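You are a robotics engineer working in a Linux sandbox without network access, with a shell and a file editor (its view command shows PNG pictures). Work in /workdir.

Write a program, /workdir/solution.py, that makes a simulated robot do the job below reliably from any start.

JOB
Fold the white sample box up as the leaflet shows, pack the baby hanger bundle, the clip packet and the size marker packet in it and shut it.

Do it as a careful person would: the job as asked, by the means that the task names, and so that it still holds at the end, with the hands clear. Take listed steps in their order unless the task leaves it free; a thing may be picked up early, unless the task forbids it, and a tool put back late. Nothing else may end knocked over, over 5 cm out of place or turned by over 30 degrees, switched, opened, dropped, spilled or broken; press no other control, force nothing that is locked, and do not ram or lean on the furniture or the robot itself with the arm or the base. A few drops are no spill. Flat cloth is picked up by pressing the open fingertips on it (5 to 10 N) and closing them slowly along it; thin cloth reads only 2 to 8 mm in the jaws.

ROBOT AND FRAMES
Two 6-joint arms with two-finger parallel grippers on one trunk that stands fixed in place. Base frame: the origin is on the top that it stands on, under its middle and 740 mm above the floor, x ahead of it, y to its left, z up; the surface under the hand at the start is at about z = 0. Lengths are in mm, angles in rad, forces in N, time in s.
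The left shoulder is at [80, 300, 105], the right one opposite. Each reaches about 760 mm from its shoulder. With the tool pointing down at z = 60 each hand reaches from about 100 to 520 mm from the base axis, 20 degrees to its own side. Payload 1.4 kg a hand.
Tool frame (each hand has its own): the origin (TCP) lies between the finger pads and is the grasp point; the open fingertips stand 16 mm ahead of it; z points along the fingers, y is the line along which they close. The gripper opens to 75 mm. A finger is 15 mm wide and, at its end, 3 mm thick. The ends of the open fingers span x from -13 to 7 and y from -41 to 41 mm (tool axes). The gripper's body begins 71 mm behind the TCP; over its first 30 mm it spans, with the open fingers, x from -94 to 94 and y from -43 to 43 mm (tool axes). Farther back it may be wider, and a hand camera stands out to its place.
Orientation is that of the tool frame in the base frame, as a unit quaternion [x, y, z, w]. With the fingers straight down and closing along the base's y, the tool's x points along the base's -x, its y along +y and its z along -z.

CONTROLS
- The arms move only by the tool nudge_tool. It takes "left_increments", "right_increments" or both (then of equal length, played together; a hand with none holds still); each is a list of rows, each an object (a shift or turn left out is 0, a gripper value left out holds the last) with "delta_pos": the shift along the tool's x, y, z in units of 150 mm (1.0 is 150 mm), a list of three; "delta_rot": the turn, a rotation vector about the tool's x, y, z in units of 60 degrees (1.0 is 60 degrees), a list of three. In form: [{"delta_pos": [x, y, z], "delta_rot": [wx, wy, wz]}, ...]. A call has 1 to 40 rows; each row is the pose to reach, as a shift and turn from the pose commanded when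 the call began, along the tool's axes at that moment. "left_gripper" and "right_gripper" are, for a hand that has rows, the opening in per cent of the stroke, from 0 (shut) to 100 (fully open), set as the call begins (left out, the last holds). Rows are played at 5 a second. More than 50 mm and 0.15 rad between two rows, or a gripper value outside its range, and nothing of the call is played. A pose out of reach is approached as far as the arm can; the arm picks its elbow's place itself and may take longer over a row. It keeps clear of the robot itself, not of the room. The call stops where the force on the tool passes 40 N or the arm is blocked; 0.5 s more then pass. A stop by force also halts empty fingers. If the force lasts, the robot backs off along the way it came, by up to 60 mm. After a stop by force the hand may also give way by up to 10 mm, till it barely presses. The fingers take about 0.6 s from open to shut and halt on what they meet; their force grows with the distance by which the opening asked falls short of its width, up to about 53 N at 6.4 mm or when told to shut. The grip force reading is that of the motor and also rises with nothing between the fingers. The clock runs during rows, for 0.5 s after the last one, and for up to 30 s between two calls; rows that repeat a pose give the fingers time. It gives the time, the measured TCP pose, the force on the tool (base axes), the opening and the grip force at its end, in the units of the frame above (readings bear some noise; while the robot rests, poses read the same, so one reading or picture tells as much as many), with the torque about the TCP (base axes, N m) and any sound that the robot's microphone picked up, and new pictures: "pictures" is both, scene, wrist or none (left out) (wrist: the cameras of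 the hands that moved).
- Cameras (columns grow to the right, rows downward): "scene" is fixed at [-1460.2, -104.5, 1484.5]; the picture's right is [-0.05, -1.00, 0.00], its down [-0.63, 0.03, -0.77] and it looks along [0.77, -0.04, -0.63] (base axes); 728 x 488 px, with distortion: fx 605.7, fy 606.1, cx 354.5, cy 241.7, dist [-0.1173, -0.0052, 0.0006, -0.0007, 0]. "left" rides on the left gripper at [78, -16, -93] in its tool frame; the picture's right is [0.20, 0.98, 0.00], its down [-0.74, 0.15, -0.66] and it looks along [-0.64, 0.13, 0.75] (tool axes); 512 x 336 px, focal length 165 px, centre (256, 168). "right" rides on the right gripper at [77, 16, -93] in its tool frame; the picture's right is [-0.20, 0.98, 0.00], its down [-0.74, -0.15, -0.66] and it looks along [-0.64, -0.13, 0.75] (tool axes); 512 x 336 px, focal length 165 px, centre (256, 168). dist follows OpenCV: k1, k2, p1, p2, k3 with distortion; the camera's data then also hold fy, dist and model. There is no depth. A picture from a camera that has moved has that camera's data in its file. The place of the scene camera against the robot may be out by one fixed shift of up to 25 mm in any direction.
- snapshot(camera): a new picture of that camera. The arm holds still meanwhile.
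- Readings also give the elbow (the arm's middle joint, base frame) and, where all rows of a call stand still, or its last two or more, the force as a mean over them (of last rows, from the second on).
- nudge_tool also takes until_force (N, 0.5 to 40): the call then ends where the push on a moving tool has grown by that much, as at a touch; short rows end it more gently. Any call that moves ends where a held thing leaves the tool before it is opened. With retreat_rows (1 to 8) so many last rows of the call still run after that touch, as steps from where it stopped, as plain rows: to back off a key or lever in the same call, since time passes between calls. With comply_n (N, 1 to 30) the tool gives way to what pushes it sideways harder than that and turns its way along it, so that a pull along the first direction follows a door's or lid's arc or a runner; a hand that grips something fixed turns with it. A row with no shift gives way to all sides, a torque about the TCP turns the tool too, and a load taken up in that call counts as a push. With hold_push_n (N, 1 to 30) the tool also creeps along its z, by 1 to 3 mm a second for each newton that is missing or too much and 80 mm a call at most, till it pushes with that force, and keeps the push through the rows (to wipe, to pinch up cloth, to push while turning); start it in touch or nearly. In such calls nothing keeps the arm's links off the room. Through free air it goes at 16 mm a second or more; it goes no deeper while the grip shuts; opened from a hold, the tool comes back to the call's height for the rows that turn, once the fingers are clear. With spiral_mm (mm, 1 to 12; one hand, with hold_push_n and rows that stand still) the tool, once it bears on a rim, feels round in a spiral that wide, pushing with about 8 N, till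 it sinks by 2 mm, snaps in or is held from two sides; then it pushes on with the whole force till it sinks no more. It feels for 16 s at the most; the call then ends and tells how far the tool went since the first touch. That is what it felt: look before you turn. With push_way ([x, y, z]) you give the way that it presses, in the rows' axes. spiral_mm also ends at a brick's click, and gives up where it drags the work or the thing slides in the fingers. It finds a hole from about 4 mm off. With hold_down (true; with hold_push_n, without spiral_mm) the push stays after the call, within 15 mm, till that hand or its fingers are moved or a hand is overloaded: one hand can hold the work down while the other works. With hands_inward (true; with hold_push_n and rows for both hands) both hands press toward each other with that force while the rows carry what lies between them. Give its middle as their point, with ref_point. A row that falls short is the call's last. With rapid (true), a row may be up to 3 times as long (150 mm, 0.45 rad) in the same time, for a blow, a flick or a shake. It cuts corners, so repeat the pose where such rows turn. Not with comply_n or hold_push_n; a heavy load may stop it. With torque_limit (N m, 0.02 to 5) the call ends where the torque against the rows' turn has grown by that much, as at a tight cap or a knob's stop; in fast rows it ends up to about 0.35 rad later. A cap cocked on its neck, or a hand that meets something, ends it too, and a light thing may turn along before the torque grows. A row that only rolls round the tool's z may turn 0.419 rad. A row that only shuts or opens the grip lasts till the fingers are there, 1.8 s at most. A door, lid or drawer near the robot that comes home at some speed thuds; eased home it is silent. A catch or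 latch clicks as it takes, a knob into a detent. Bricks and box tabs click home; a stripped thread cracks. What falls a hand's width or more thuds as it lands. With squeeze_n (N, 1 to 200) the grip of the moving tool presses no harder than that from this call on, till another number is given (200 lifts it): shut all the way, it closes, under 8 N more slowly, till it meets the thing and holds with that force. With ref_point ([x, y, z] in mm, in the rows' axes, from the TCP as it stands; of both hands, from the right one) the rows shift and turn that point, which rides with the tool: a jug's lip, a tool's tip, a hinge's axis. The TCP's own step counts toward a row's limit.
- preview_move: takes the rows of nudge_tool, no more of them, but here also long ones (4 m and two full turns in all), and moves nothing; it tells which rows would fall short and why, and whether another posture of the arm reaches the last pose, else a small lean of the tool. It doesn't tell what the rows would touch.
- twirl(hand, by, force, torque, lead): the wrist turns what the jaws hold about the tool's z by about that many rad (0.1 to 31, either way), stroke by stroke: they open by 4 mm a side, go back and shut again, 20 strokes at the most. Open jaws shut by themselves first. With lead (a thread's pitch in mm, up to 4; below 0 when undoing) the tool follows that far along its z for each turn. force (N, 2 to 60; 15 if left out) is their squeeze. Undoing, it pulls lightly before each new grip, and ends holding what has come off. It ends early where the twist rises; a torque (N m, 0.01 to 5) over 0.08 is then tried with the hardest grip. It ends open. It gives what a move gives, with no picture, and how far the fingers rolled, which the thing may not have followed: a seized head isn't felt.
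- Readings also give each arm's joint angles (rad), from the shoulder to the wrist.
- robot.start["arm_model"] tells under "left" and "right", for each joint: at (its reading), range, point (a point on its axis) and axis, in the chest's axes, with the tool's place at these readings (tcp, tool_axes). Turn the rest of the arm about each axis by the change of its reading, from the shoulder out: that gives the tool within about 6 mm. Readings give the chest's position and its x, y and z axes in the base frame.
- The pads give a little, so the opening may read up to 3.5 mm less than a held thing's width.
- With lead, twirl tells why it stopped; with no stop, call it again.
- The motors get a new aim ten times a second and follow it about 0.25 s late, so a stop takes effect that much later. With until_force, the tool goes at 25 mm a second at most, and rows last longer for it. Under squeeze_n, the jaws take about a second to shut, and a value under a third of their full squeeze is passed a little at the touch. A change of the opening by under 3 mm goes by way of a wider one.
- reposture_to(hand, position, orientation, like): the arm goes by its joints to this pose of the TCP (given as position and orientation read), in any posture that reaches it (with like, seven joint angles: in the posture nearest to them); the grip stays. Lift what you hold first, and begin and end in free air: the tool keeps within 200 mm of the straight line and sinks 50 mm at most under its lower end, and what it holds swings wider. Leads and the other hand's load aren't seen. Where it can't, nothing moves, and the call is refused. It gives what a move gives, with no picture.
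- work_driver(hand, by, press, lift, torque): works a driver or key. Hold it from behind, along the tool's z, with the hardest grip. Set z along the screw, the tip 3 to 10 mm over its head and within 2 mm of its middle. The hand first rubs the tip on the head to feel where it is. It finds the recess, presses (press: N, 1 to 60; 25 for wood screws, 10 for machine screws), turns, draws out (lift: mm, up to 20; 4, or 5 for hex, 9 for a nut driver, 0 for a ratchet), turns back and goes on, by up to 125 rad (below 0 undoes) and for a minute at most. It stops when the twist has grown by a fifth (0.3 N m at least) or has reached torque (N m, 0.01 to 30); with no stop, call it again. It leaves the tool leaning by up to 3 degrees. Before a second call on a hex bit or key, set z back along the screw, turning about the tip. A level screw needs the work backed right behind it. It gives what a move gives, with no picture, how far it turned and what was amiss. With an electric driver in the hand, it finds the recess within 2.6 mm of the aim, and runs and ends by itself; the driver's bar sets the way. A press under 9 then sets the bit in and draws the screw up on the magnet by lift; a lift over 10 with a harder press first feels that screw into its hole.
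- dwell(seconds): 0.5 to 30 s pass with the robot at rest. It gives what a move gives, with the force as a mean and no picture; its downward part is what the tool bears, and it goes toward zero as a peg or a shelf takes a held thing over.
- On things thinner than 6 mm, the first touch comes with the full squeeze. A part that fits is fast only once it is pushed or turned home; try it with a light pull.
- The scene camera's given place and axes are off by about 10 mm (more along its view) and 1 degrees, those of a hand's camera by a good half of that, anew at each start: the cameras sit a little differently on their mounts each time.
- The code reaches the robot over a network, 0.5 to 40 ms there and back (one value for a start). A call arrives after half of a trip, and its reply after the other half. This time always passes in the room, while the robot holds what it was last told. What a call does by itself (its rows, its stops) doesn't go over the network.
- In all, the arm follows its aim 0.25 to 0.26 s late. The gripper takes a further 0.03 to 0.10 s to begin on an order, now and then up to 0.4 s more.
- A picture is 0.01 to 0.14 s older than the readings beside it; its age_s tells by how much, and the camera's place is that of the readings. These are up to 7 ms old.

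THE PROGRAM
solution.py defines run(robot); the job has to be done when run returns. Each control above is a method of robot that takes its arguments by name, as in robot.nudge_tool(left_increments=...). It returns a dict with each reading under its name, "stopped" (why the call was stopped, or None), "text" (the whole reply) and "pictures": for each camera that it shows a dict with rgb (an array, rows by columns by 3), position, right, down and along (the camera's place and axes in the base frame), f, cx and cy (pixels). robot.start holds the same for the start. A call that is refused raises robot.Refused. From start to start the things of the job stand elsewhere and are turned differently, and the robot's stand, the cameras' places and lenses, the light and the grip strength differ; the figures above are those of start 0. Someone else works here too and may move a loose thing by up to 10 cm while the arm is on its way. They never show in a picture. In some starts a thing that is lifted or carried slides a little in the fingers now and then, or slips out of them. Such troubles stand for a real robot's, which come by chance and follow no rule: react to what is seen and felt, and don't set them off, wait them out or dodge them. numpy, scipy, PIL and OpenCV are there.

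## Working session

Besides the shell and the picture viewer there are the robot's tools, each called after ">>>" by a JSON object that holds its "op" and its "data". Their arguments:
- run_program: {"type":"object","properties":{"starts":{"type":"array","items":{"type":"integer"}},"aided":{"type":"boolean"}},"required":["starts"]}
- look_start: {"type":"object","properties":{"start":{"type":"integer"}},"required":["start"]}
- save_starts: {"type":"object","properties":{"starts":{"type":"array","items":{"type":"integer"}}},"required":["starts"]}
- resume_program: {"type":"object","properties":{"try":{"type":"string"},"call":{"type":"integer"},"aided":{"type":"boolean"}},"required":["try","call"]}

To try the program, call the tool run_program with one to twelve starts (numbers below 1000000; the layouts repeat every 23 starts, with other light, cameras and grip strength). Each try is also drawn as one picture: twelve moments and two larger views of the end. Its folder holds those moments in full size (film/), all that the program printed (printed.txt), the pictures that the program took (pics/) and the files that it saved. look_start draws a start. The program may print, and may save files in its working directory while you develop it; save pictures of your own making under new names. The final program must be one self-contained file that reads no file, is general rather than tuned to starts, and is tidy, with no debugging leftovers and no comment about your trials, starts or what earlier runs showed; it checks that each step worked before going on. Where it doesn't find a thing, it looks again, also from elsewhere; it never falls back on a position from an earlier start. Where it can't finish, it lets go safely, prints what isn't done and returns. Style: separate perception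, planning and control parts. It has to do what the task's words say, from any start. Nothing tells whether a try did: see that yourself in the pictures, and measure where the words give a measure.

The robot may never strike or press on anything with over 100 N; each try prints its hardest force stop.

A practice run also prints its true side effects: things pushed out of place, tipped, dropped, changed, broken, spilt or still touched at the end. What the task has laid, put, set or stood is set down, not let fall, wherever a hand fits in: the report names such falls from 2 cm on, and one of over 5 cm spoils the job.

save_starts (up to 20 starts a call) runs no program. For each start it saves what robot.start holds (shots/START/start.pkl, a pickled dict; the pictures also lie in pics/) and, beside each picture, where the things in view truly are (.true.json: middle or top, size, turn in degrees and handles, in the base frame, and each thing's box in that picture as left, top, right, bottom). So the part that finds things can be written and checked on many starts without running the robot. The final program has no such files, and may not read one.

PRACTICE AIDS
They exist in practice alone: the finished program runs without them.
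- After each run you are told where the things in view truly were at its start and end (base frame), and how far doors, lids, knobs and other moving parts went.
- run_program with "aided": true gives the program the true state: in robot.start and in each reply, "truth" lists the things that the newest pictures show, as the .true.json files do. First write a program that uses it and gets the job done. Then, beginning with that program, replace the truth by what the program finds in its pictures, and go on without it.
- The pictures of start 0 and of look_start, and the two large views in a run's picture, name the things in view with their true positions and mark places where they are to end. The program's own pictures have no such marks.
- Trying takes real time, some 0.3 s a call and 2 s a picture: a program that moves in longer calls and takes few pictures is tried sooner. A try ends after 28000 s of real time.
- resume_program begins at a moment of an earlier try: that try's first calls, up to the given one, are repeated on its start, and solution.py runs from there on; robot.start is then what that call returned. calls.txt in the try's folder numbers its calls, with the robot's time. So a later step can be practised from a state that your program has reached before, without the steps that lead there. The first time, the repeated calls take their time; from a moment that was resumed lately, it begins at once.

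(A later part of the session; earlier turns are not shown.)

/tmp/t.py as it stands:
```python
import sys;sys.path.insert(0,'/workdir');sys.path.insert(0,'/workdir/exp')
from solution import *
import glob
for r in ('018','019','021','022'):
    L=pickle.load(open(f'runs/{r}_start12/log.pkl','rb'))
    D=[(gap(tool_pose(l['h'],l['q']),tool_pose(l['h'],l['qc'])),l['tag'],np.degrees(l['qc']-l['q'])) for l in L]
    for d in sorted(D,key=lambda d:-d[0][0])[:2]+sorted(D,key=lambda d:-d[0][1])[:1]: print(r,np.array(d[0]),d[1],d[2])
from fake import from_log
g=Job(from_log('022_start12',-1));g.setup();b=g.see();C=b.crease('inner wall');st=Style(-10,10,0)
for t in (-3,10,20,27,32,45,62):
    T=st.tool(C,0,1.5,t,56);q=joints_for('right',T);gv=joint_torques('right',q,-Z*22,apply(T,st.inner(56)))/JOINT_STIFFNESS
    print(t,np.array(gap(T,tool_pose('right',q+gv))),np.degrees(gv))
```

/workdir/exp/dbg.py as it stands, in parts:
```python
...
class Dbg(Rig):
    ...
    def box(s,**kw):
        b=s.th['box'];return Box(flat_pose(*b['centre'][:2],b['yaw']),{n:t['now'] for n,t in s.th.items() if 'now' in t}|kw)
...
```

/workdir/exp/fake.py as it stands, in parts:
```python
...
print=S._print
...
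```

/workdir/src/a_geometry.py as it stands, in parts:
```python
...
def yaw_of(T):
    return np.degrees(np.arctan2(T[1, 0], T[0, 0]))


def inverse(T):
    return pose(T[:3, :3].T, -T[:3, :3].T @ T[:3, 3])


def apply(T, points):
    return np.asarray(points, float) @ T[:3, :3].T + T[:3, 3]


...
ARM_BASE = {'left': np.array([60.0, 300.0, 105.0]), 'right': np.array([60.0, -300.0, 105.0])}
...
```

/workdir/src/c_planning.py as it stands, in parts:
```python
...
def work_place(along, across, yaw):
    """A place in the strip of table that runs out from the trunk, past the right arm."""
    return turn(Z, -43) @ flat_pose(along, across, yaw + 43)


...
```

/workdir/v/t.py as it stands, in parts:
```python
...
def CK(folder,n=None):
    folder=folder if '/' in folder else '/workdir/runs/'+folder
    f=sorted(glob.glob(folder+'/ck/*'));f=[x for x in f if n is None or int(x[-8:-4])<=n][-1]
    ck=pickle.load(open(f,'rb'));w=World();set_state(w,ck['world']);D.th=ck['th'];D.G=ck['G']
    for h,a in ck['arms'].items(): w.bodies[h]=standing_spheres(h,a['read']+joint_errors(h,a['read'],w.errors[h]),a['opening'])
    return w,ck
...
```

```bash
cd /workdir && cat v/h.py - > v/t.py <<'E'
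w,ck=CK('/workdir/v/fake5',500)
U=inverse(work_place(0,0,-43))
for n,p in w.items.items(): print(n,p[:3,3].round(),apply(U,p[:3,3]).round(),yaw_of(p),np.linalg.norm((p[:3,3]-ARM_BASE['right'])[:2]))
print(w.box.place[:3,3],w.leaflet[:3,3],apply(U,w.leaflet[:3,3]))
w,ck=CK('/workdir/v/fake5',20)
for n,p in w.items.items(): print(n,p[:3,3].round(),apply(U,p[:3,3]).round(),yaw_of(p),np.linalg.norm((p[:3,3]-ARM_BASE['right'])[:2]))
E
OPENBLAS_NUM_THREADS=1 python3 v/t.py; cat src/e_looking.py; grep -n "def table_share" -A22 src/b_perception.py
```

```text
baby hanger bundle [264. 178.   0.] [ 72. 311.   0.] 0.0 520.1164532158623
clip packet [464. 122.   0.] [256. 406.   0.] -154.0 584.2088667591412
size marker packet [204.  28.   0.] [130. 160.   0.] 150.0 358.6231964222427
[ 389.6 -418.     0. ] [ 543.  -150.8    0. ] [500. 260.   0.]


# ======================================================================================
# Looking: from where, and what follows from it
# ======================================================================================

PAN_BEARINGS = {'right': (-75, -35, 5, 45), 'left': (-70, -30, 10)}
PAN_RANGE = {'right': (-100, 70), 'left': (-70, 100)}
CALIBRATION_VIEWS = {'right': (10, (130, 330)), 'left': (6, (200, 520))}


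class Eyes:
    """Takes pictures from chosen places and keeps the world up to date."""

    def __init__(self, rig):
        self.rig, self.world, self.arms = rig, rig.world, rig.arms
        self.surveyed = []

    def pan(self, hand, spread=0):
        """Views all round from near the arm's base, starting with the nearest."""
        arm, views = self.arms[hand], []
        bearings = np.clip(np.array(PAN_BEARINGS[hand]) + spread, *PAN_RANGE[hand])
        for bearing in bearings[::1 if np.degrees(arm.joints[0]) < bearings.mean() else -1]:
            arm.travel(pan_posture(hand, bearing), STROKE)
            views.append(self.rig.view(hand))
        return views

    def survey(self):
        """Find the blank and the leaflet, and learn from the blank's outline how far each arm's readings are off."""
        world, views = self.world, []
        for spread in (0, -18, 12):
            views += self.pan('right', spread)
            fit = find_blank(views, world.errors, work_place(480, -80, 0))
            if fit.agreement() > 0.5:
                break
        else:
            raise Failure('the flat box is not to be seen')
        world.box, world.errors = fit.box, fit.errors
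        self.surveyed = views + self.pan('left') + [self.rig.view('scene')]
        world.leaflet = find_leaflet(self.surveyed, world.errors, world.box, work_place(470, 285, -43), 140)
        for hand in ('right', 'left'):
            self.calibrate(hand)
            self.arms[hand].travel(rest_posture(hand))
        world.leaflet = find_leaflet(self.surveyed, world.errors, world.box, world.leaflet, 0)

    def calibrate(self, hand):
        """Look at the flat box from the postures that tell most about a hand's errors; the right hand places the box."""
        world, arm, (count, distances) = self.world, self.arms[hand], CALIBRATION_VIEWS[hand]
        views = [view for view in self.surveyed if view.hand == hand]

        def unknowns():
            return Unknowns(world.box, world.errors, (), 30.0 if hand == 'right' else 0.3, views)

        def fitted(reaches):
            fit = Fit(unknowns(), views, world.leaflet, reaches)
            world.box, world.errors = fit.box, fit.errors
            return fit

        postures = view_postures(world, views[0], apply(world.box.place, (0, 60, 0)), arm.joints, distances, 90)
        gains = view_gains(world, views[0], unknowns(), postures)
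        measures, taken = tip_measures(views[0], postures, world.box), []
        for _ in range(2):
            information, chosen = fitted((18, 10, 4)).information, []
            for _ in range(count // 2):
                chosen.append(best_view(information, gains, measures, view_costs(postures, arm.joints, taken, 0.03)))
                information = information + gains[chosen[-1]]
                taken.append(postures[chosen[-1]])
            while chosen:
                arm.travel(postures[chosen.pop(travel_cost(postures[chosen], arm.joints).argmin())], STROKE)
                views.append(self.rig.view(hand))
                self.surveyed.append(views[-1])
        if fitted((12, 6, 3, 2, 2)).agreement() < 0.5:
            raise Failure(f'the pictures of the {hand} hand do not agree on where the box is')

    def read(self, views, spans):
        """Fit the box to some views; where they do not show it as expected, search round that place."""
        world = self.world
        sights = [card_sight(view, world.errors, placed_shape(world.leaflet, LEAFLET)) for view in views]
        fit = read_box(sights, world.errors, world.box, world.leaflet, spans)
        for box in (world.box, world.box.folded(dict.fromkeys(spans, 0.0)))[:1 + bool(spans)]:
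            if fit.agreement() < 0.62:
                place = search_place(sights, box.shape(), box.place, *((130, 35, 14) if len(views) < 4 else (240, 60, 18)), 3)[0]
                fit = max(fit, read_box(sights, world.errors, world.box.moved(place), world.leaflet, spans), key=Fit.agreement)
        return fit

    def camera(self, hand):
        """A view of a hand's camera with the jaws open, from which others can be imagined."""
        return next(view for view in self.surveyed if view.hand == hand)

    def look(self, spans=None, hand='right'):
        """Measure the box's place and the creases in spans, from as many places as that takes."""
        world, arm, camera, spans = self.world, self.arms[hand], self.camera(hand), spans or {}
        wanted = {'x': 1.0, 'y': 1.0, 'yaw': 0.4} | dict.fromkeys(spans, 2.5)
        views, taken = [self.rig.view(hand)], [arm.joints]
        for more in range(3, -1, -1):
            fit = self.read(views, spans)
            sure = all(fit.doubt[name] < most for name, most in wanted.items())
            agreed = fit.agreement() > 0.6 and all(fit.agreement(name) > 0.42 for name in spans)
            surprise = max([abs(fit.box.angles[name] - world.box.angles[name]) for name in spans], default=-1)
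            if not more or (sure and agreed and len(views) > (surprise >= 0) + (surprise > 20)):
                break
            box = fit.box if fit.agreement() > 0.4 else world.box
            unknowns = Unknowns(box, world.errors, fit.creases)
            focus = np.mean([box.crease(name)[:3, 3] for name in spans] + [box.place[:3, 3]], 0)
            postures = view_postures(world, camera, focus, arm.joints, (140, 300), 24 + more)
            measures = np.diag([1 / wanted.get(name, 1e3) for name in unknowns.names])
            information = fit.information if agreed else unknowns.prior
            taken.append(postures[best_view(information, view_gains(world, camera, unknowns, postures), measures,
                                            view_costs(postures, arm.joints, taken, 0.5))])
            arm.travel(taken[-1], STROKE)
            views.append(self.rig.view(hand))
        if fit.agreement() < 0.4:
            raise Failure('the box is not to be seen')
        world.box = fit.box

    def glance(self, hand):
        """Make sure, just before touching the box, that it still lies where it was seen."""
        world = self.world
        fit = Fit(Unknowns(world.box, world.errors, loose_creases(world.box), 6.0), [self.rig.view(hand)], world.leaflet, (14, 8, 4, 2))
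        distance, angle = gap(fit.box.place, world.box.place)
        if fit.weights.sum() > 40 and (fit.agreement() < 0.35 or distance > 7 or angle > 3):
            raise Failure('the box is not where it was')

    def spot(self, name, views, hidden_by=()):
        """Note where some views show a thing. Tells whether any does."""
        sights = [item_sight(view, self.world.errors, name, hidden_by) for view in views]
        spots = [(size * (1 if sight.view.hand else 0.3), index, place)
                 for index, sight in enumerate(sights) for size, place in item_spots(sight, name)]
        for _, index, guess in sorted(spots, key=lambda spot: -spot[0])[:4]:
            place = find_item(sights[index], name, guess, 30)
            if place is not None:
                self.world.items[name] = place
                return True
        return False

    def search(self, name):
        """Look all round for a thing."""
        self.world.items.pop(name, None)
        for spread in (0, 20, -20):
            for hand in HANDS:
                if self.spot(name, self.pan(hand, spread)):
                    return
            if self.spot(name, [self.rig.view('scene')]):
                return
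        raise Failure(f'the {name} is not to be seen')

    def check(self, hand, name):
        """Measure a thing's place from just above where it was seen."""
        world, view = self.world, self.rig.view(hand)
        sight = item_sight(view, world.errors, name, placed_shape(world.box.place, world.box.shape()[1:]))
        place = find_item(sight, name, world.items[name], 25)
        if place is not None:
            world.items[name] = place
        elif not self.spot(name, [view]):
            self.search(name)

    def inspect(self, hand, name):
        """Measure a thing's place from as near and as steep as a hand's camera gets."""
        arm = self.arms[hand]
        arm.travel(steep_view(self.world, self.camera(hand), self.world.items[name][:3, 3], arm.joints), STROKE)
        self.check(hand, name)
239:def table_share(sights, points):
240-    """For rows of points: the share of each row that some view shows as bare table."""
241-    return (np.min([sight.at(points) for sight in sights], 0) < -0.5).mean(-1)
242-
243-
244-# ======================================================================================
245-# Perception: the edges of the box
246-# ======================================================================================
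247-
248-def make_edge_marks(spacing=5.0):
249-    """Points along the panels' edges: panel, point, outward normal, and whether the card is cut there."""
250-    marks, flat = [], Box(np.eye(4)).shape()
251-    for index, (name, panel) in enumerate(PANELS.items()):
252-        for start, side, normal in zip(panel.outline, panel.sides, panel.outward):
253-            count = int(np.linalg.norm(side) / spacing)
254-            points = start + np.arange(1, count)[:, None] / max(count, 1) * side
255-            creased = np.any([slab.holds(frame, apply(flat[index][0], points + 0.6 * normal)) for frame, slab in flat], 0)
256-            tabs = (name == 'inner wall') & (np.abs(np.abs(points[:, 0]) - 62.5) < 22) & (normal[1] > 0.9)
257-            marks += [(index, *point, *normal, not crease) for point, crease in zip(points[~tabs], creased[~tabs])]
258-    marks = np.array(marks)
259-    return marks[:, 0].astype(int), marks[:, 1:4], marks[:, 4:7], marks[:, 7] > 0
260-
261-Traceback (most recent call last):
  File "/workdir/v/t.py", line 26, in <module>
    w,ck=CK('/workdir/v/fake5',20)
         ~~^^^^^^^^^^^^^^^^^^^^^^^
  File "/workdir/v/t.py", line 7, in CK
    ck=pickle.load(open(f,'rb'));w=World();set_state(w,ck['world']);D.th=ck['th'];D.G=ck['G']
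                                                                                      ~~^^^^^
KeyError: 'G'
```

```bash
cd /workdir && cat exp/dev.py && cat src/d_control.py
```

```text
# ---------------- development wrapper ----------------
import pickle,os,sys,time,traceback,glob
np.set_printoptions(suppress=True,precision=1,linewidth=220)
CFG=dict(first=0,last=99,resume=None)
def I(v): return '['+' '.join(str(int(round(x))) for x in v)+']'
def NM(t): return t['name'].replace('white sample box','').replace('lid flap','tuck').strip() or 'box'
def AB(n): return ''.join(w[0] for w in n.split())
def UV(T): p=apply(turn(Z,43),T[:3,3]);return '(%.0f %.0f %.0f)'%(p[0],p[1],yaw_of(T))
class D: G=np.eye(4);n=0;th={};clock=0;log=[];shown={};job=None;brief=[];lines=open('full.txt','w')
def say(*a,brief=False):
    t=' '.join(map(str,a));D.lines.write(f'{D.n} {t}\n');D.lines.flush()
    if brief: D.brief.append(f'{D.n} {t}'[:200])
_print=print
def print(*a): say(*a,brief=True)
class Proxy:
    def __init__(s,r): s.r=r;s.start=r.start;s.Refused=r.Refused;s.note(r.start)
    def note(s,r):
        if r.get('truth'): D.th=D.th|{NM(t):t for t in r['truth']}
        D.clock=r.get('clock',D.clock)
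    def __getattr__(s,k):
        def f(**a):
            r=getattr(s.r,k)(**a);D.n+=1;s.note(r)
            for l in r['text'].split('\n'):
                if 'heard' in l or 'short by' in l: say('  !!',l[:170],brief='click' not in l)
            return r
        return f
def true_box():
    b=D.th.get('box')
    return b and Box(D.G@flat_pose(*b['centre'][:2],b['yaw']),{n:t['now'] for n,t in D.th.items() if 'now' in t and n in PANELS})
def true_place(n): t=D.th.get(n);return t and D.G@flat_pose(*t['centre'][:2],t['yaw'])
def tell(tag,a):
    tb=true_box() or a.rig.world.box
    if not tb: return
    Bi=inverse(tb.place);R=Bi[:3,:3];T=a.tool
    ch={n:v for n,v in tb.angles.items() if abs(v-D.shown.get(n,0))>1.0};D.shown.update(ch)
    bs=UV(tb.place)+(f" t{D.th['box']['tilt']}" if D.th.get('box',{}).get('tilt') else '')
    say(f"  {a.hand[0]}:{tag} tip{I(apply(Bi@T,FINGERTIP))} e{I(R@(T[:3,3]-a.aim[:3,3]))}{gap(T,a.aim)[1]:.0f}d F{I(R@a.force)} g{a.opening:.1f}",bs if bs!=D.shown.get('bs') else '',*[f'{AB(n)}={v:.0f}' for n,v in ch.items()]);D.shown['bs']=bs
def patch(cls,name):
    def deco(f):
        old=getattr(cls,name);setattr(cls,name,lambda *a,**k:f(old,*a,**k))
    return deco
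@patch(Rig,'send')
def _(old,s,rows,**o):
    fr=[f for f in traceback.extract_stack() if f.name not in('<lambda>','_','play','move','stay','follow','send','nudge','persist')][-1]
    try: old(s,rows,**o)
    finally:
        for h in rows: tell(f'{fr.name}:{fr.lineno}',s.arms[h])
@patch(Rig,'view')
def _(old,s,camera):
    v=old(s,camera);v.n=D.n;w=s.world
    rec=dict(n=D.n,camera=camera,picture=D.pic|{'rgb':cv2.imencode('.png',v.rgb)[1]},screens=v.screens,joints=v.joints,opening=s.arms[camera].opening if v.hand else 0,th=D.th)
    os.makedirs('views',exist_ok=True);pickle.dump(rec,open(f'views/{D.n:04d}.pkl','wb'));return v
@patch(View,'__init__')
def _(old,s,picture,*a,**k): D.pic=dict(picture);old(s,picture,*a,**k)
def state(w): return dict(box=w.box and (w.box.place,w.box.angles),leaflet=w.leaflet,items=dict(w.items),errors=dict(w.errors))
def box_error(b):
    t=true_box()
    if not t: return '',False
    d=inverse(t.place)@b.place;e={n:b.angles[n]-t.angles[n] for n in CREASES}
    bad=np.hypot(*d[:2,3])>5 or abs(yaw_of(d))>2 or max(abs(v) for n,v in e.items() if n not in('wall top','inner wall'))>10 or abs(e['wall top']+e['inner wall'])>12
    return 'err(%.1f %.1f %.1f) '%(d[0,3],d[1,3],yaw_of(d))+' '.join(f'{AB(n)}{t.angles[n]:.0f}{v:+.0f}' for n,v in e.items() if abs(v)>2.5),bad
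@patch(Eyes,'read')
def _(old,s,views,spans):
    t=time.process_time();st=state(s.world);f=old(s,views,spans);D.fit=f
    D.log.append(dict(kind='read',views=[v.n for v in views],spans=spans,world=st,th=D.th));pickle.dump(D.log,open('log.pkl','wb'))
    say('   read',[v.n for v in views],'agree %.2f/%.0f'%(f.agreement(),f.weights.sum()),'doubt',*['%s%.1f'%(AB(n) if n!='yaw' else 'w',v) for n,v in f.doubt.items() if n in spans or n in('x','y','yaw')],box_error(f.box)[0],'cpu%.1f'%(time.process_time()-t));return f
@patch(Eyes,'look')
def _(old,s,*a,**k):
    old(s,*a,**k);txt,bad=box_error(s.world.box)
    if bad: say('BAD look',txt,brief=True)
@patch(Eyes,'glance')
def _(old,s,hand):
    D.log.append(dict(kind='glance',views=[D.n+2],spans={},world=state(s.world),th=D.th));old(s,hand)
def item_error(w,name):
    t=true_place(name)
    if t is None or name not in w.items: return ''
    d=inverse(t)@w.items[name];return 'err(%.1f %.1f %.1f)'%(d[0,3],d[1,3],wrap(2*yaw_of(d))/2 if ITEMS[name].solid else yaw_of(d))
@patch(Eyes,'check')
def _(old,s,hand,name):
    D.log.append(dict(kind='check',views=[D.n+2],name=name,world=state(s.world),th=D.th));old(s,hand,name);say('   check',name,UV(s.world.items[name]),item_error(s.world,name))
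@patch(Eyes,'spot')
def _(old,s,name,views,*a):
    D.log.append(dict(kind='spot',views=[v.n for v in views],name=name,world=state(s.world),th=D.th))
    r=old(s,name,views,*a);say('   spot',name,r,UV(s.world.items[name]) if r else '',item_error(s.world,name));return r
@patch(Eyes,'calibrate')
def _(old,s,hand):
    w=s.world;r=old(s,hand);say(' calibrated',hand,w.errors[hand],box_error(w.box)[0])
    if hand=='right' and true_box(): D.G=w.box.place@inverse(true_box().place)
_fl=find_leaflet
def find_leaflet(*a):
    r=_fl(*a);t=true_place('leaflet')
    if t is not None:
        say(' leaflet',UV(r),UV(t))
        if gap(r,t)[0]>25 or gap(r,t)[1]>6:
            say('BAD leaflet',UV(r),UV(t),brief=True)
    return r
@patch(Choice,'best')
def _(old,s,*a,**k):
    r=old(s,*a,**k)
    if len(a)==1: say('   choice %.1f'%r[0],r[1])
    return r
for _n in [n for n in vars(Hands) if n[0]!='_' and n not in('choose','approach','expect','pinch','take_panel','leave_panel','take_wall','leave_wall','hover','persist','lift_off','let_go','roll_up','level','hold_lid')]:
    @patch(Hands,_n)
    def _(old,s,*a,**k):
        checkpoint(old.__name__);say(' >',old.__name__,*[x if isinstance(x,(str,int,float)) else UV(x) if getattr(x,'shape',0)==(4,4) else getattr(x,'hand','') for x in a]);return old(s,*a,**k)
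def checkpoint(tag):
    j=D.job;os.makedirs('ck',exist_ok=True)
    pickle.dump(dict(n=D.n,step=D.step,tag=tag,world=state(j.world),th=D.th,clicks=j.rig.clicks,G=D.G,home=D.home,surveyed=[v.n for v in j.eyes.surveyed],arms={h:{k:v for k,v in vars(a).items() if k!='rig'} for h,a in j.rig.arms.items()}),open(f'ck/{D.n:04d}.pkl','wb'))
def load_view(folder,n):
    r=pickle.load(open(f'{folder}/views/{n:04d}.pkl','rb'));v=View(r['picture']|{'rgb':cv2.imdecode(r['picture']['rgb'],1)},r['screens'],r['camera'] if r['camera'] in HANDS else None,r['joints'],r['opening']);v.n=n;return v
def set_state(w,st): w.box=st['box'] and Box(*st['box']);w.leaflet=st['leaflet'];w.items=dict(st['items']);w.errors=dict(st['errors'])
def run(robot):
    t0=time.time();D.step=0;D.home=os.getcwd();ck=None
    resumed=robot.start['clock']>1
    if CFG['resume'] and resumed: ck=pickle.load(open('/workdir/runs/%s/ck/%04d.pkl'%CFG['resume'],'rb'));D.n=ck['n'];D.th=ck['th']
    job=D.job=Job(Rig(Proxy(robot),World()))
    if ck:
        set_state(job.world,ck['world']);D.step=ck['step'];D.G=ck['G'];D.home=ck['home'];job.eyes.surveyed=[load_view(D.home,n) for n in ck['surveyed']]
        for h,a in job.rig.arms.items():
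            for k in('goal','lead','give','command','trim'): setattr(a,k,ck['arms'][h][k])
        job.rig.wait(.5)
    try:
        if 'experiment' in globals() and resumed: experiment(job)
        else:
            if ck and job.world.box: job.eyes.look()
            for D.step,(what,step) in list(enumerate(job.steps()))[max(D.step,CFG['first']):(CFG.get('rlast',99) if resumed else CFG['last'])+1]:
                checkpoint('step');say('==',D.step,what,'t%.0f'%D.clock);step()
            D.step+=1
        checkpoint('end');job.withdraw() if D.step>12 else 0;say('END',{AB(n):round(t['now']) for n,t in D.th.items() if 'now' in t} if D.step>12 else '',brief=True)
    except Exception as e:
        say('FAIL step',D.step,repr(e),[(f.name,f.lineno) for f in traceback.extract_tb(e.__traceback__) if f.name not in('_','<lambda>')][1:],brief=True);say(traceback.format_exc())
    pickle.dump(D.log,open('log.pkl','wb'))
    import resource
    say('sim %.0f real %.0f cpu %.0f mem %.0f'%(D.clock,time.time()-t0,time.process_time(),resource.getrusage(0).ru_maxrss/1024),brief=True)
    _print('\n'.join(D.brief[-8:]))


# ======================================================================================
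# Control
# ======================================================================================

FRICTION_BAND = np.radians([0.35, 0.9, 0.95, 0.85, 0.75, 0.75])
MOST_TRIM = np.radians(1.5)
ROW_SHIFT, ROW_TURN, ROW_GIVE, ROWS_A_SECOND, ROWS_A_CALL = 45.0, 8.0, 20.0, 5, 40
WRIST_LAG = 0.085
FULL_SQUEEZE = 200


class Stopped(Failure):
    """The robot ended a move at a jolt, or because something slid out from between the fingers."""


class Rig:
    """The link to the robot: it sends rows, and keeps the readings of both arms."""

    def __init__(self, robot, world):
        self.robot, self.world, self.clicks = robot, world, 0
        self.arms = {hand: Arm(self, hand) for hand in HANDS}
        self.wait(0.5)
        self.restart()

    def take(self, reply):
        for hand, arm in self.arms.items():
            arm.update(reply)
            self.world.bodies[hand] = standing_spheres(hand, arm.joints, arm.opening)
        self.clicks += sum(line.count('click') for line in reply['text'].splitlines() if 'heard' in line)
        return reply

    def restart(self):
        for arm in self.arms.values():
            arm.restart()

    def wait(self, seconds):
        self.take(self.robot.dwell(seconds=seconds))

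    def view(self, camera):
        """A picture, taken once the soft arm has come to rest."""
        self.wait(0.5)
        picture = self.robot.snapshot(camera=camera)['pictures'][camera]
        if camera not in HANDS:
            return View(picture, self.world.screens())
        arm = self.arms[camera]
        return View(picture, self.world.screens(camera), camera, arm.read, arm.opening)

    def nudge(self, rows, **options):
        """Play commanded poses, a list for each hand that moves."""
        for hand, poses in rows.items():
            steps = inverse(self.arms[hand].command) @ np.array(poses)
            turns = np.degrees(rotation_vector(steps[:, :3, :3])) / 60
            options[f'{hand}_increments'] = [{'delta_pos': (step[:3, 3] / 150).tolist(), 'delta_rot': turned.tolist()}
                                             for step, turned in zip(steps, turns)]
        try:
            reply = self.take(self.robot.nudge_tool(**options))
        except self.robot.Refused as refusal:
            raise Failure(f'a move was refused: {refusal}')
        for hand, poses in rows.items():
            self.arms[hand].command = poses[-1]
        if reply['stopped']:
            self.restart()
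        return reply

    def send(self, rows, **options):
        """Play any number of rows. A stop, or a row that falls short by much, is a Failure."""
        count = max(map(len, rows.values()))
        rows = {hand: poses + poses[-1:] * (count - len(poses)) for hand, poses in rows.items()}
        for first in range(0, count, ROWS_A_CALL):
            reply = self.nudge({hand: poses[first:first + ROWS_A_CALL] for hand, poses in rows.items()}, **options)
            if reply['stopped']:
                raise Stopped(f'a move was {reply["stopped"]}')
            for distance, angle in re.findall(r'short by ([\d.]+) mm and ([\d.]+) rad', reply['text']):
                if float(distance) > 3 or float(angle) > 0.07:
                    self.recover_commands(rows)
                    raise Failure('a move fell short')

    def recover_commands(self, hands):
        """After a row that fell short the commanded pose is unknown; any stop makes it the measured one."""
        for way in (-1, 1, -1, 1):
            if self.nudge({hand: [self.arms[hand].command @ shift(z=12 * way)] for hand in hands}, until_force=0.5)['stopped']:
                break
        self.restart()


class Arm:
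    """One arm, commanded in true poses: the errors of its readings, its friction and its give are made up for."""

    def __init__(self, rig, hand):
        self.rig, self.hand, self.trim = rig, hand, np.zeros(6)
        self.read = self.opening = self.force = self.moment = None
        self.goal = self.lead = self.give = self.command = None

    def update(self, reply):
        hand = self.hand
        rotation = Rotation.from_quat(reply[f'{hand}_orientation']).as_matrix()
        self.read = joints_for(hand, pose(rotation, reply[f'{hand}_position']))
        self.opening = reply[f'{hand}_grip_width']
        self.force, self.moment = np.array(reply[f'{hand}_ft_force']), np.array(reply[f'{hand}_moment'])

    def restart(self):
        """Take it that the arm is commanded to where it stands."""
        self.goal, self.lead, self.give = self.joints, np.zeros(6), np.zeros(6)
        self.command = tool_pose(self.hand, self.read)

    @property
    def errors(self):
        return self.rig.world.errors[self.hand]

    @property
    def joints(self):
        return self.read + joint_errors(self.hand, self.read, self.errors)

    @property
    def tool(self):
        return base_error(self.hand, self.errors) @ tool_pose(self.hand, self.joints)

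    @property
    def aim(self):
        return base_error(self.hand, self.errors) @ tool_pose(self.hand, self.goal)

    @property
    def pushing(self):
        return self.give.any()

    def postures(self, poses):
        postures = joints_for(self.hand, inverse(base_error(self.hand, self.errors)) @ np.asarray(poses))
        if np.isnan(postures).any():
            raise Failure(f'the {self.hand} hand cannot reach where it is needed')
        return postures

    def line(self, poses, speed=120.0, spin=35.0):
        """Joint angles, one set a row, along straight lines through the poses; the sluggish wrist is sent ahead."""
        rows, last = [], self.aim
        for target in np.reshape(poses, (-1, 4, 4)):
            distance, angle = gap(last, target)
            count = max(1, int(np.ceil(ROWS_A_SECOND * max(distance / speed, angle / spin) - 1e-6)))
            rows += [between(last, target, (k + 1) / count) for k in range(count)]
            last = target
        path = self.postures(rows)
        path[:-1, 3:] += WRIST_LAG * ROWS_A_SECOND * np.diff(path[:, 3:], axis=0)
        return path

    def commands(self, path, push=None):
        """Commanded poses for a joint path. Push, a force and the point of the tool that exerts it, changes by steps."""
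        rows, path = [], list(path)
        while path:
            q = path.pop(0)
            wanted = np.zeros(6) if push is None else joint_give(self.hand, q, *push)
            change = gap(*tool_pose(self.hand, q + np.array([self.give, wanted])))[0]
            self.give = wanted if change <= ROW_GIVE else self.give + (wanted - self.give) * ROW_GIVE / change
            if change > ROW_GIVE and not path:
                path = [q]
            self.goal, self.lead = q, np.clip(self.lead + 3 * (q - self.goal), -FRICTION_BAND, FRICTION_BAND)
            reading = q - joint_errors(self.hand, q, self.errors) + self.trim + self.lead + self.give
            target = tool_pose(self.hand, np.clip(reading, JOINT_LOW + 0.015, JOINT_HIGH - 0.015))
            last = rows[-1] if rows else self.command
            distance, angle = gap(last, target)
            count = int(max(distance / ROW_SHIFT, angle / ROW_TURN)) + 1
            rows += [between(last, target, (i + 1) / count) for i in range(count)]
        return rows

    def play(self, path, opening=None, squeeze=FULL_SQUEEZE, push=None, hold=0):
        """Run along a joint path and stand for hold more rows; the jaws move as it begins."""
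        rows, options = self.commands(path, push), {}
        if opening is not None:
            options = {f'{self.hand}_gripper': float(np.clip(100 * opening / STROKE, 0, 100)), 'squeeze_n': squeeze}
        self.rig.send({self.hand: rows + rows[-1:] * hold}, **options)

    def move(self, poses, speed=120.0, spin=35.0, **options):
        self.play(self.line(poses, speed, spin), **options)

    def stay(self, **options):
        self.play([self.goal], **options)

    def travel(self, goal, opening=None, load=()):
        """Go through free air to a pose or a posture, and note for the next moves how far off the arm comes to rest."""
        goal = self.postures(goal) if goal.ndim == 2 else goal
        widest = max(self.opening, opening or 0)
        self.play(free_path(self.rig.world, self.hand, self.goal, goal, widest, load), opening, hold=1)
        self.trim = np.clip(self.trim + 0.7 * (self.goal - self.joints), -MOST_TRIM, MOST_TRIM)

    def land(self, target, way):
        """Set the fingertips down gently. They stay where they first touch, so a miss along a way is made good in the air."""
        offset = np.zeros(3)
        for attempt in range(3):
            if attempt:
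                self.move([shift(z=12) @ self.aim, shift(*offset + 9 * Z) @ target], speed=60)
            self.move([shift(*offset + height * Z) @ target for height in (5, -3)], speed=40)
            miss = (apply(self.tool, FINGERTIP) - apply(target, FINGERTIP)) @ way
            if abs(miss) < 2.2:
                break
            offset -= 0.8 * miss * way

    def lacking(self, target, point, ways):
        """The added force, along some ways, that should bring a point of the tool to where a pose has it."""
        ways, miss = np.array(ways), apply(target, point) - apply(self.tool, point)
        return ways.T @ np.linalg.solve(ways @ compliance(self.hand, self.joints, point) @ ways.T, ways @ miss)

    def follow(self, target, force, limit, point=FINGERTIP, ways=(X, Y, Z), **options):
        """Move to a pose against a load. Gives the force that would have made the point of the tool arrive."""
        self.move(target, push=(force, point), **options)
        force = force + self.lacking(target, point, ways)
        return force * min(1.0, limit / max(np.linalg.norm(force), 1e-6))
```

```bash
cd /workdir && cat src/a_geometry.py
```

```text
"""Fold the white sample box, pack three things in it and shut it.

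Parts: geometry (poses, arm and box models), perception, planning, control and the job.
Lengths are in mm. Angles are in degrees, except for joint angles, which are in radians.
"""
import contextlib
import copy
import itertools
import re
from typing import NamedTuple

import cv2
import numpy as np
from scipy.linalg import block_diag
from scipy.sparse import csr_matrix
from scipy.sparse.csgraph import dijkstra
from scipy.spatial import KDTree
from scipy.spatial.distance import cdist
from scipy.spatial.transform import Rotation

# ======================================================================================
# Geometry: poses
# ======================================================================================

X, Y, Z = np.eye(3)


class Failure(Exception):
    """A step could not be done."""


def sind(angle):
    return np.sin(np.radians(angle))


def cosd(angle):
    return np.cos(np.radians(angle))


def wrap(angle):
    return (angle + 180.0) % 360.0 - 180.0


def unit(v):
    return np.asarray(v, float) / np.linalg.norm(v, axis=-1, keepdims=True)


def pose(rotation=np.eye(3), position=(0, 0, 0)):
    T = np.eye(4)
    T[:3, :3], T[:3, 3] = rotation, position
    return T


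def shift(x=0.0, y=0.0, z=0.0):
    return pose(position=(x, y, z))


def turn(axis, angle, at=(0, 0, 0)):
    """The turn by an angle about an axis through a point."""
    R = cv2.Rodrigues(unit(axis) * np.radians(angle))[0]
    return pose(R, np.asarray(at, float) - R @ at)


def flat_pose(x, y, yaw):
    return shift(x, y) @ turn(Z, yaw)


def yaw_of(T):
    return np.degrees(np.arctan2(T[1, 0], T[0, 0]))


def inverse(T):
    return pose(T[:3, :3].T, -T[:3, :3].T @ T[:3, 3])


def apply(T, points):
    return np.asarray(points, float) @ T[:3, :3].T + T[:3, 3]


def rotation_vector(R):
    return Rotation.from_matrix(R).as_rotvec()


def between(A, B, share):
    step = cv2.Rodrigues(rotation_vector(A[:3, :3].T @ B[:3, :3]) * share)[0]
    return pose(A[:3, :3] @ step, A[:3, 3] * (1 - share) + B[:3, 3] * share)


def small_motion(values):
    return pose(cv2.Rodrigues(np.radians(values[:3]))[0], values[3:6])


def screws(axes, points):
    """Turns by one degree about axes through points, as rows: the turn and the motion of the origin."""
    return np.radians(np.concatenate([axes, np.cross(points, axes)], -1))


def frame_screws(T):
    """The six parts of a small motion of a frame, as such rows."""
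    return np.vstack([screws(T[:3, :3].T, T[:3, 3]), np.c_[np.zeros((3, 3)), T[:3, :3].T]])


def gap(A, B):
    """Distance and angle between two poses."""
    cosine = (np.trace(A[:3, :3].T @ B[:3, :3]) - 1) / 2
    return np.linalg.norm(A[:3, 3] - B[:3, 3]), np.degrees(np.arccos(np.clip(cosine, -1, 1)))


# ======================================================================================
# Geometry: the arms
# ======================================================================================

HANDS = ('left', 'right')
ARM_BASE = {'left': np.array([60.0, 300.0, 105.0]), 'right': np.array([60.0, -300.0, 105.0])}
LINKS = np.array([[0, 0, 0], [20, 0, 0], [0, 0, 264], [-60, 0, 245], [0, 0, 74.3], [0, 0, 0]])
JOINT_AXES = np.array([Z, Y, Y, Y, -X, Z])
JOINT_CROSS = np.cross(np.eye(3), JOINT_AXES[:, None])
WRIST_TO_TCP = np.array([45.0, 0.0, 165.6])
JOINT_LOW = np.array([-2.58, -1.535, 0.45, -1.535, -1.535, -2.059])
JOINT_HIGH = np.array([2.58, 2.059, 3.054, 1.535, 1.535, 2.059])
JOINT_STIFFNESS = np.array([80.0, 80.0, 80.0, 10.0, 10.0, 10.0])
MAX_GIVE = 90.0
STROKE = 75.0
FINGERTIP = np.array([-6.0, 0.0, 16.0])
DOWN = pose(np.diag([-1.0, 1.0, -1.0]))


def chain(hand, q):
    """The points and axes of the joints and the pose of the tool, for one or many postures."""
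    angles = np.asarray(q)[..., None, None]
    steps = np.zeros(angles.shape[:-2] + (4, 4))
    steps[..., :3, :3] = np.eye(3) + np.sin(angles) * JOINT_CROSS + (1 - np.cos(angles)) * (JOINT_CROSS @ JOINT_CROSS)
    steps[..., :3, 3], steps[..., 3, 3] = LINKS, 1.0
    steps[..., 0, :3, 3] = ARM_BASE[hand]
    for k in range(1, 6):
        steps[..., k, :, :] = steps[..., k - 1, :, :] @ steps[..., k, :, :]
    axes = (steps[..., :3, :3] @ JOINT_AXES[..., None])[..., 0]
    return steps[..., :3, 3], axes, steps[..., 5, :, :] @ shift(*WRIST_TO_TCP)


def tool_pose(hand, q):
    return chain(hand, q)[2]


def joints_for(hand, poses):
    """Joint angles for a tool pose or an array of them; NaN where it is out of reach."""
    poses = np.asarray(poses)
    x_axis, z_axis = poses[..., :3, 0], poses[..., :3, 2]
    wrist = poses[..., :3, 3] - poses[..., :3, :3] @ WRIST_TO_TCP - ARM_BASE[hand]
    swing = np.arctan2(wrist[..., 1], wrist[..., 0])
    c, s = np.cos(swing), np.sin(swing)
    sideways = np.arcsin(np.clip(c * z_axis[..., 1] - s * z_axis[..., 0], -1, 1))
    pitch = np.arctan2(c * z_axis[..., 0] + s * z_axis[..., 1], z_axis[..., 2])
    pitch = (pitch + np.pi / 4) % (2 * np.pi) - np.pi / 4
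    unrolled = np.stack([c * np.cos(pitch), s * np.cos(pitch), -np.sin(pitch)], -1)
    roll = np.arctan2((x_axis * np.cross(z_axis, unrolled)).sum(-1), (x_axis * unrolled).sum(-1))
    upper, fore, last = LINKS[2, 2], np.linalg.norm(LINKS[3]), LINKS[4, 2]
    out = np.hypot(wrist[..., 0], wrist[..., 1]) - LINKS[1, 0] - last * np.sin(pitch)
    up = wrist[..., 2] - last * np.cos(pitch)
    cosine = (out ** 2 + up ** 2 - upper ** 2 - fore ** 2) / (2 * upper * fore)
    bend = np.where(np.abs(cosine) <= 1, np.arccos(np.clip(cosine, -1, 1)), np.nan)
    shoulder = np.arctan2(out, up) - np.arctan2(fore * np.sin(bend), upper + fore * np.cos(bend))
    elbow = bend + np.arctan2(-LINKS[3, 0], LINKS[3, 2])
    return np.stack([swing, shoulder, elbow, pitch - shoulder - elbow, sideways, roll], -1)


def joint_margin(q):
    """Degrees left to the nearest joint limit."""
    return np.nan_to_num(np.degrees(np.minimum(q - JOINT_LOW, JOINT_HIGH - q).min(-1)), nan=-90.0)


def compliance(hand, q, point):
    """How far a point of the tool gives way to a force, in mm a newton."""
    points, axes, tool = chain(hand, q)
    levers = np.cross(axes, apply(tool, point) - points)
    return levers.T @ (levers / JOINT_STIFFNESS[:, None]) / 1000.0


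def joint_give(hand, q, force, point):
    """How far the soft joints must be overdriven for a force at a point of the tool; for one or many postures."""
    points, axes, tool = chain(hand, q)
    where = (tool[..., :3, :3] @ np.asarray(point)[..., None])[..., 0] + tool[..., :3, 3]
    moments = np.cross((where[..., None, :] - points) / 1000.0, np.asarray(force)[..., None, :])
    give = (moments * axes).sum(-1) / JOINT_STIFFNESS
    lead = np.linalg.norm(tool_pose(hand, q + give)[..., :3, 3] - tool[..., :3, 3], axis=-1, keepdims=True)
    return give * np.minimum(1.0, MAX_GIVE / np.maximum(lead, 1.0))


# A hand's errors are 18 numbers: the offsets of its joints (degrees), then a small motion of its camera on the mount
# and one of the arm's base.
USUAL_ERRORS = np.r_[np.zeros(12), 0.0, -0.65, 0.0, np.zeros(3)]
ERROR_SPREAD = np.array([0.8, 0.4, 0.4, 2.2, 2.2, 2.2, 0.5, 0.5, 0.5, 4, 4, 7, 0.25, 0.25, 0.01, 7, 7, 2])
WRIST_SAG = 0.011 * np.array([0, 0, 0, 1, 1, 0])


def joint_errors(hand, q, errors):
    """How far the joints stand beyond their readings: by their offsets, and as the wrist sags under the hand."""
    points, axes, _ = chain(hand, q)
    levers = (np.cross(Z, points[..., 5:, :] + 43 * axes[..., 5:, :] - points) * axes).sum(-1)
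    return np.radians(errors[:6] + WRIST_SAG * levers)


def base_error(hand, errors):
    return shift(*ARM_BASE[hand]) @ small_motion(errors[12:]) @ shift(*-ARM_BASE[hand])


def other_hand(hand):
    return HANDS[hand == 'left']


# ======================================================================================
# Geometry: the box
# ======================================================================================
# Box frame: origin under the middle of the floor, x to its right, y toward the lid.
# Crease frame of a panel: x along its crease, y into the panel, z out of its inner face.

CARD = 3.0


class Slab:
    """A convex plate: an outline in the x-y plane and a thickness about that plane."""

    def __init__(self, outline, thickness):
        self.outline = np.c_[np.array(outline, float)[:, :2], np.zeros(len(outline))]
        self.sides = np.roll(self.outline, -1, 0) - self.outline
        outward = unit(np.cross(self.sides, Z))
        self.outward = outward * np.sign(((self.outline - self.outline.mean(0)) * outward).sum(1))[:, None]
        self.normals = np.vstack([self.outward, Z, -Z])
        self.limits = np.r_[(self.outline * self.outward).sum(1), thickness / 2, thickness / 2]
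        self.low, self.high = self.outline.min(0) - Z * thickness / 2, self.outline.max(0) + Z * thickness / 2

    def holds(self, frame, points):
        return (apply(inverse(frame), points) @ self.normals.T <= self.limits).all(-1)

    def distance(self, frame, points):
        """The distance of points from the slab's bounding block."""
        local = (points - frame[:3, 3]) @ frame[:3, :3]
        return beyond(np.maximum(self.low - local, local - self.high))

    def depth(self, frame, eye, rays):
        """How far each ray goes till it meets the slab."""
        normals = self.normals @ frame[:3, :3].T
        slopes = rays @ normals.T
        reach = (self.limits - normals @ (eye - frame[:3, 3])) / np.where(slopes == 0, 1e-9, slopes)
        enter = np.where(slopes < 0, reach, 0).max(1)
        return np.where(enter < np.where(slopes >= 0, reach, np.inf).min(1), enter, np.inf)


def beyond(outside):
    """Signed distance from a block, given how far outside a point is along each of its axes."""
    return np.linalg.norm(np.maximum(outside, 0), axis=-1) + np.minimum(outside.max(-1), 0)


class Panel(Slab):
    """A panel of the blank, given by its crease and its outline as the blank lies flat."""

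    def __init__(self, parent, crease, outward, outline):
        outward = np.array([*outward, 0.0])
        self.parent = parent
        self.flat = pose(np.stack([np.cross(outward, Z), outward, Z], 1), (*crease, CARD / 2))
        super().__init__(apply(inverse(self.flat), np.c_[outline, np.zeros(len(outline))]), CARD)
        self.length = self.high[1]


def symmetric(right_half):
    return right_half + [(-x, y) for x, y in reversed(right_half)]


def make_panels():
    panels = {
        'floor': Panel(None, (0, 0), (0, 1), symmetric([(111.5, -91.5), (111.5, 91.5)])),
        'front wall': Panel('floor', (0, -91.5), (0, -1), symmetric([(111.8, -91.5), (111.8, -149.7)])),
        'wall top': Panel('front wall', (0, -149.7), (0, -1), symmetric([(109.2, -149.7), (109.2, -156.5)])),
        'inner wall': Panel('wall top', (0, -156.5), (0, -1), symmetric([(109.2, -156.5), (106.3, -212.8)])),
        'back wall': Panel('floor', (0, 91.5), (0, 1), symmetric([(111.5, 91.5), (111.5, 149.6)])),
        'lid': Panel('back wall', (0, 149.6), (0, 1), symmetric([(107.3, 149.6), (107.3, 323.0)])),
        'tuck': Panel('lid', (0, 323.0), (0, 1), symmetric([(102.5, 323.0), (90.8, 373.1)])),
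    }
    side = [(111.5, -88.2), (169.9, -88.2), (169.9, 88.2), (111.5, 88.2)]
    ear = [(114.3, 88.2), (168.0, 88.2), (168.0, 128.3), (158.0, 148.4), (114.3, 148.4)]
    wing = [(107.1, 155.9), (121.2, 159.5), (135.8, 173.5), (157.4, 211.2), (157.4, 297.1), (107.1, 317.0)]
    for name, s in (('left', -1), ('right', 1)):
        panels[f'{name} side'] = Panel('floor', (s * 111.5, 0), (s, 0), [(s * x, y) for x, y in side])
        panels[f'{name} lid wing'] = Panel('lid', (s * 107.1, 254.0), (s, 0), [(s * x, y) for x, y in wing])
        for end, e in (('front', -1), ('back', 1)):
            panels[f'{name} {end} ear'] = Panel(f'{name} side', (s * 141.0, e * 88.2), (0, e),
                                                [(s * x, e * y) for x, y in ear])
    return panels


PANELS = make_panels()
CREASES = [name for name in PANELS if name != 'floor']
STEPS = {name: inverse(PANELS[p.parent].flat) @ p.flat for name, p in PANELS.items() if p.parent}
SIDES = ('left side', 'right side')
FRONT_EARS = ('left front ear', 'right front ear')
BACK_EARS = ('left back ear', 'right back ear')
WINGS = ('left lid wing', 'right lid wing')
FRONT = ('front wall', 'wall top', 'inner wall')


def hangs_on(name, crease):
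    return name is not None and (name == crease or hangs_on(PANELS[name].parent, crease))


# For each crease, which panels turn with it.
TURNS_WITH = {crease: np.array([hangs_on(name, crease) for name in PANELS]) for crease in PANELS}


class Box:
    """Where the box lies and how far each crease is folded."""

    def __init__(self, place, angles=None):
        self.place = place
        self.angles = {name: 0.0 for name in CREASES} | dict(angles or {})

    def folded(self, angles):
        return Box(self.place, self.angles | angles)

    def moved(self, place):
        return Box(place, self.angles)

    @property
    def swing(self):
        """How far the lid has turned in all, from lying flat behind the box (0) to shut (180)."""
        return self.angles['back wall'] + self.angles['lid']

    @property
    def locked(self):
        """Whether the inner wall is rolled over, so that it holds the front wall, its ears and the sides."""
        return self.angles['front wall'] > 78 and sum(self.angles[name] for name in FRONT) > 250

    def swung(self, swing):
        """The box with its lid swung further over; the back wall goes first, till it stands upright."""
        wall = min(90.0, swing - self.angles['lid'])
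        return self.folded({'back wall': wall, 'lid': swing - wall})

    def crease(self, name):
        """The crease frame that a panel would have if it were not folded."""
        return self.panel(PANELS[name].parent) @ STEPS[name]

    def panel(self, name):
        if name == 'floor':
            return self.place @ PANELS[name].flat
        return self.crease(name) @ turn(X, self.angles[name])

    def frames(self):
        """The frames of all panels, in the order of PANELS."""
        frames = {'floor': self.panel('floor')}
        for name in CREASES:
            frames[name] = frames[PANELS[name].parent] @ STEPS[name] @ turn(X, self.angles[name])
        return np.array([frames[name] for name in PANELS])

    def shape(self):
        return list(zip(self.moved(np.eye(4)).frames(), PANELS.values()))


# ======================================================================================
# Geometry: the leaflet and the things to pack
# ======================================================================================
# A shape is a list of slabs, each with its frame.

LEAFLET_WIDTH, LEAFLET_DEPTH, LEAFLET_HEIGHT, LEAFLET_LEAN = 420.0, 193.0, 265.0, 21.0
ITEM_HEIGHT = 17.0


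def block(length, width, height, frame=np.eye(4)):
    return frame @ shift(z=height / 2), Slab(symmetric([(length / 2, -width / 2), (length / 2, width / 2)]), height)


def wire(points, width):
    """The shape of a bent wire that lies on the table."""
    points = np.array(points, float)
    return [block(np.linalg.norm(b - a) + width / 2, width, ITEM_HEIGHT,
                  flat_pose(*(a + b) / 2, np.degrees(np.arctan2(*(b - a)[::-1]))))
            for a, b in zip(points, points[1:])]


def placed_shape(place, shape):
    return [(place @ frame, slab) for frame, slab in shape]


def outline_points(shape, spacing=12.0):
    """Points all along the edges of a shape."""
    return np.vstack([apply(frame, np.linspace(start, start + side, int(np.linalg.norm(side) / spacing) + 2))
                      for frame, slab in shape for start, side in zip(slab.outline, slab.sides)])


def make_leaflet():
    slope = LEAFLET_HEIGHT / cosd(LEAFLET_LEAN)
    face = shift(y=-LEAFLET_DEPTH / 2) @ turn(X, 90 - LEAFLET_LEAN) @ shift(y=slope / 2)
    return [block(LEAFLET_WIDTH, slope, 1.0, face), block(LEAFLET_WIDTH, LEAFLET_DEPTH, 1.0)]


class Item(NamedTuple):
    """A thing to pack. The jaws close along its y, on a part of the given width whose middle is at grip_y."""
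    shape: list
    width: float
    grip_y: float
    solid: bool


LEAFLET = make_leaflet()
HANGER_FRAME = [(0, -5), (80, 23), (87, 32), (82, 41.5), (-82, 41.5), (-87, 32), (-80, 23), (0, -5)]
HANGER_HOOK = [(0, -5), (2, -16), (12, -23), (12, -35), (2, -42), (-9, -38), (-13, -29)]
ITEMS = {
    'baby hanger bundle': Item(wire(HANGER_FRAME, 6.0) + wire(HANGER_HOOK, 6.0), 6.0, 41.5, False),
    'clip packet': Item([block(85.0, 45.0, ITEM_HEIGHT)], 45.0, 0.0, True),
    'size marker packet': Item([block(70.0, 40.0, ITEM_HEIGHT)], 40.0, 0.0, True),
}
```

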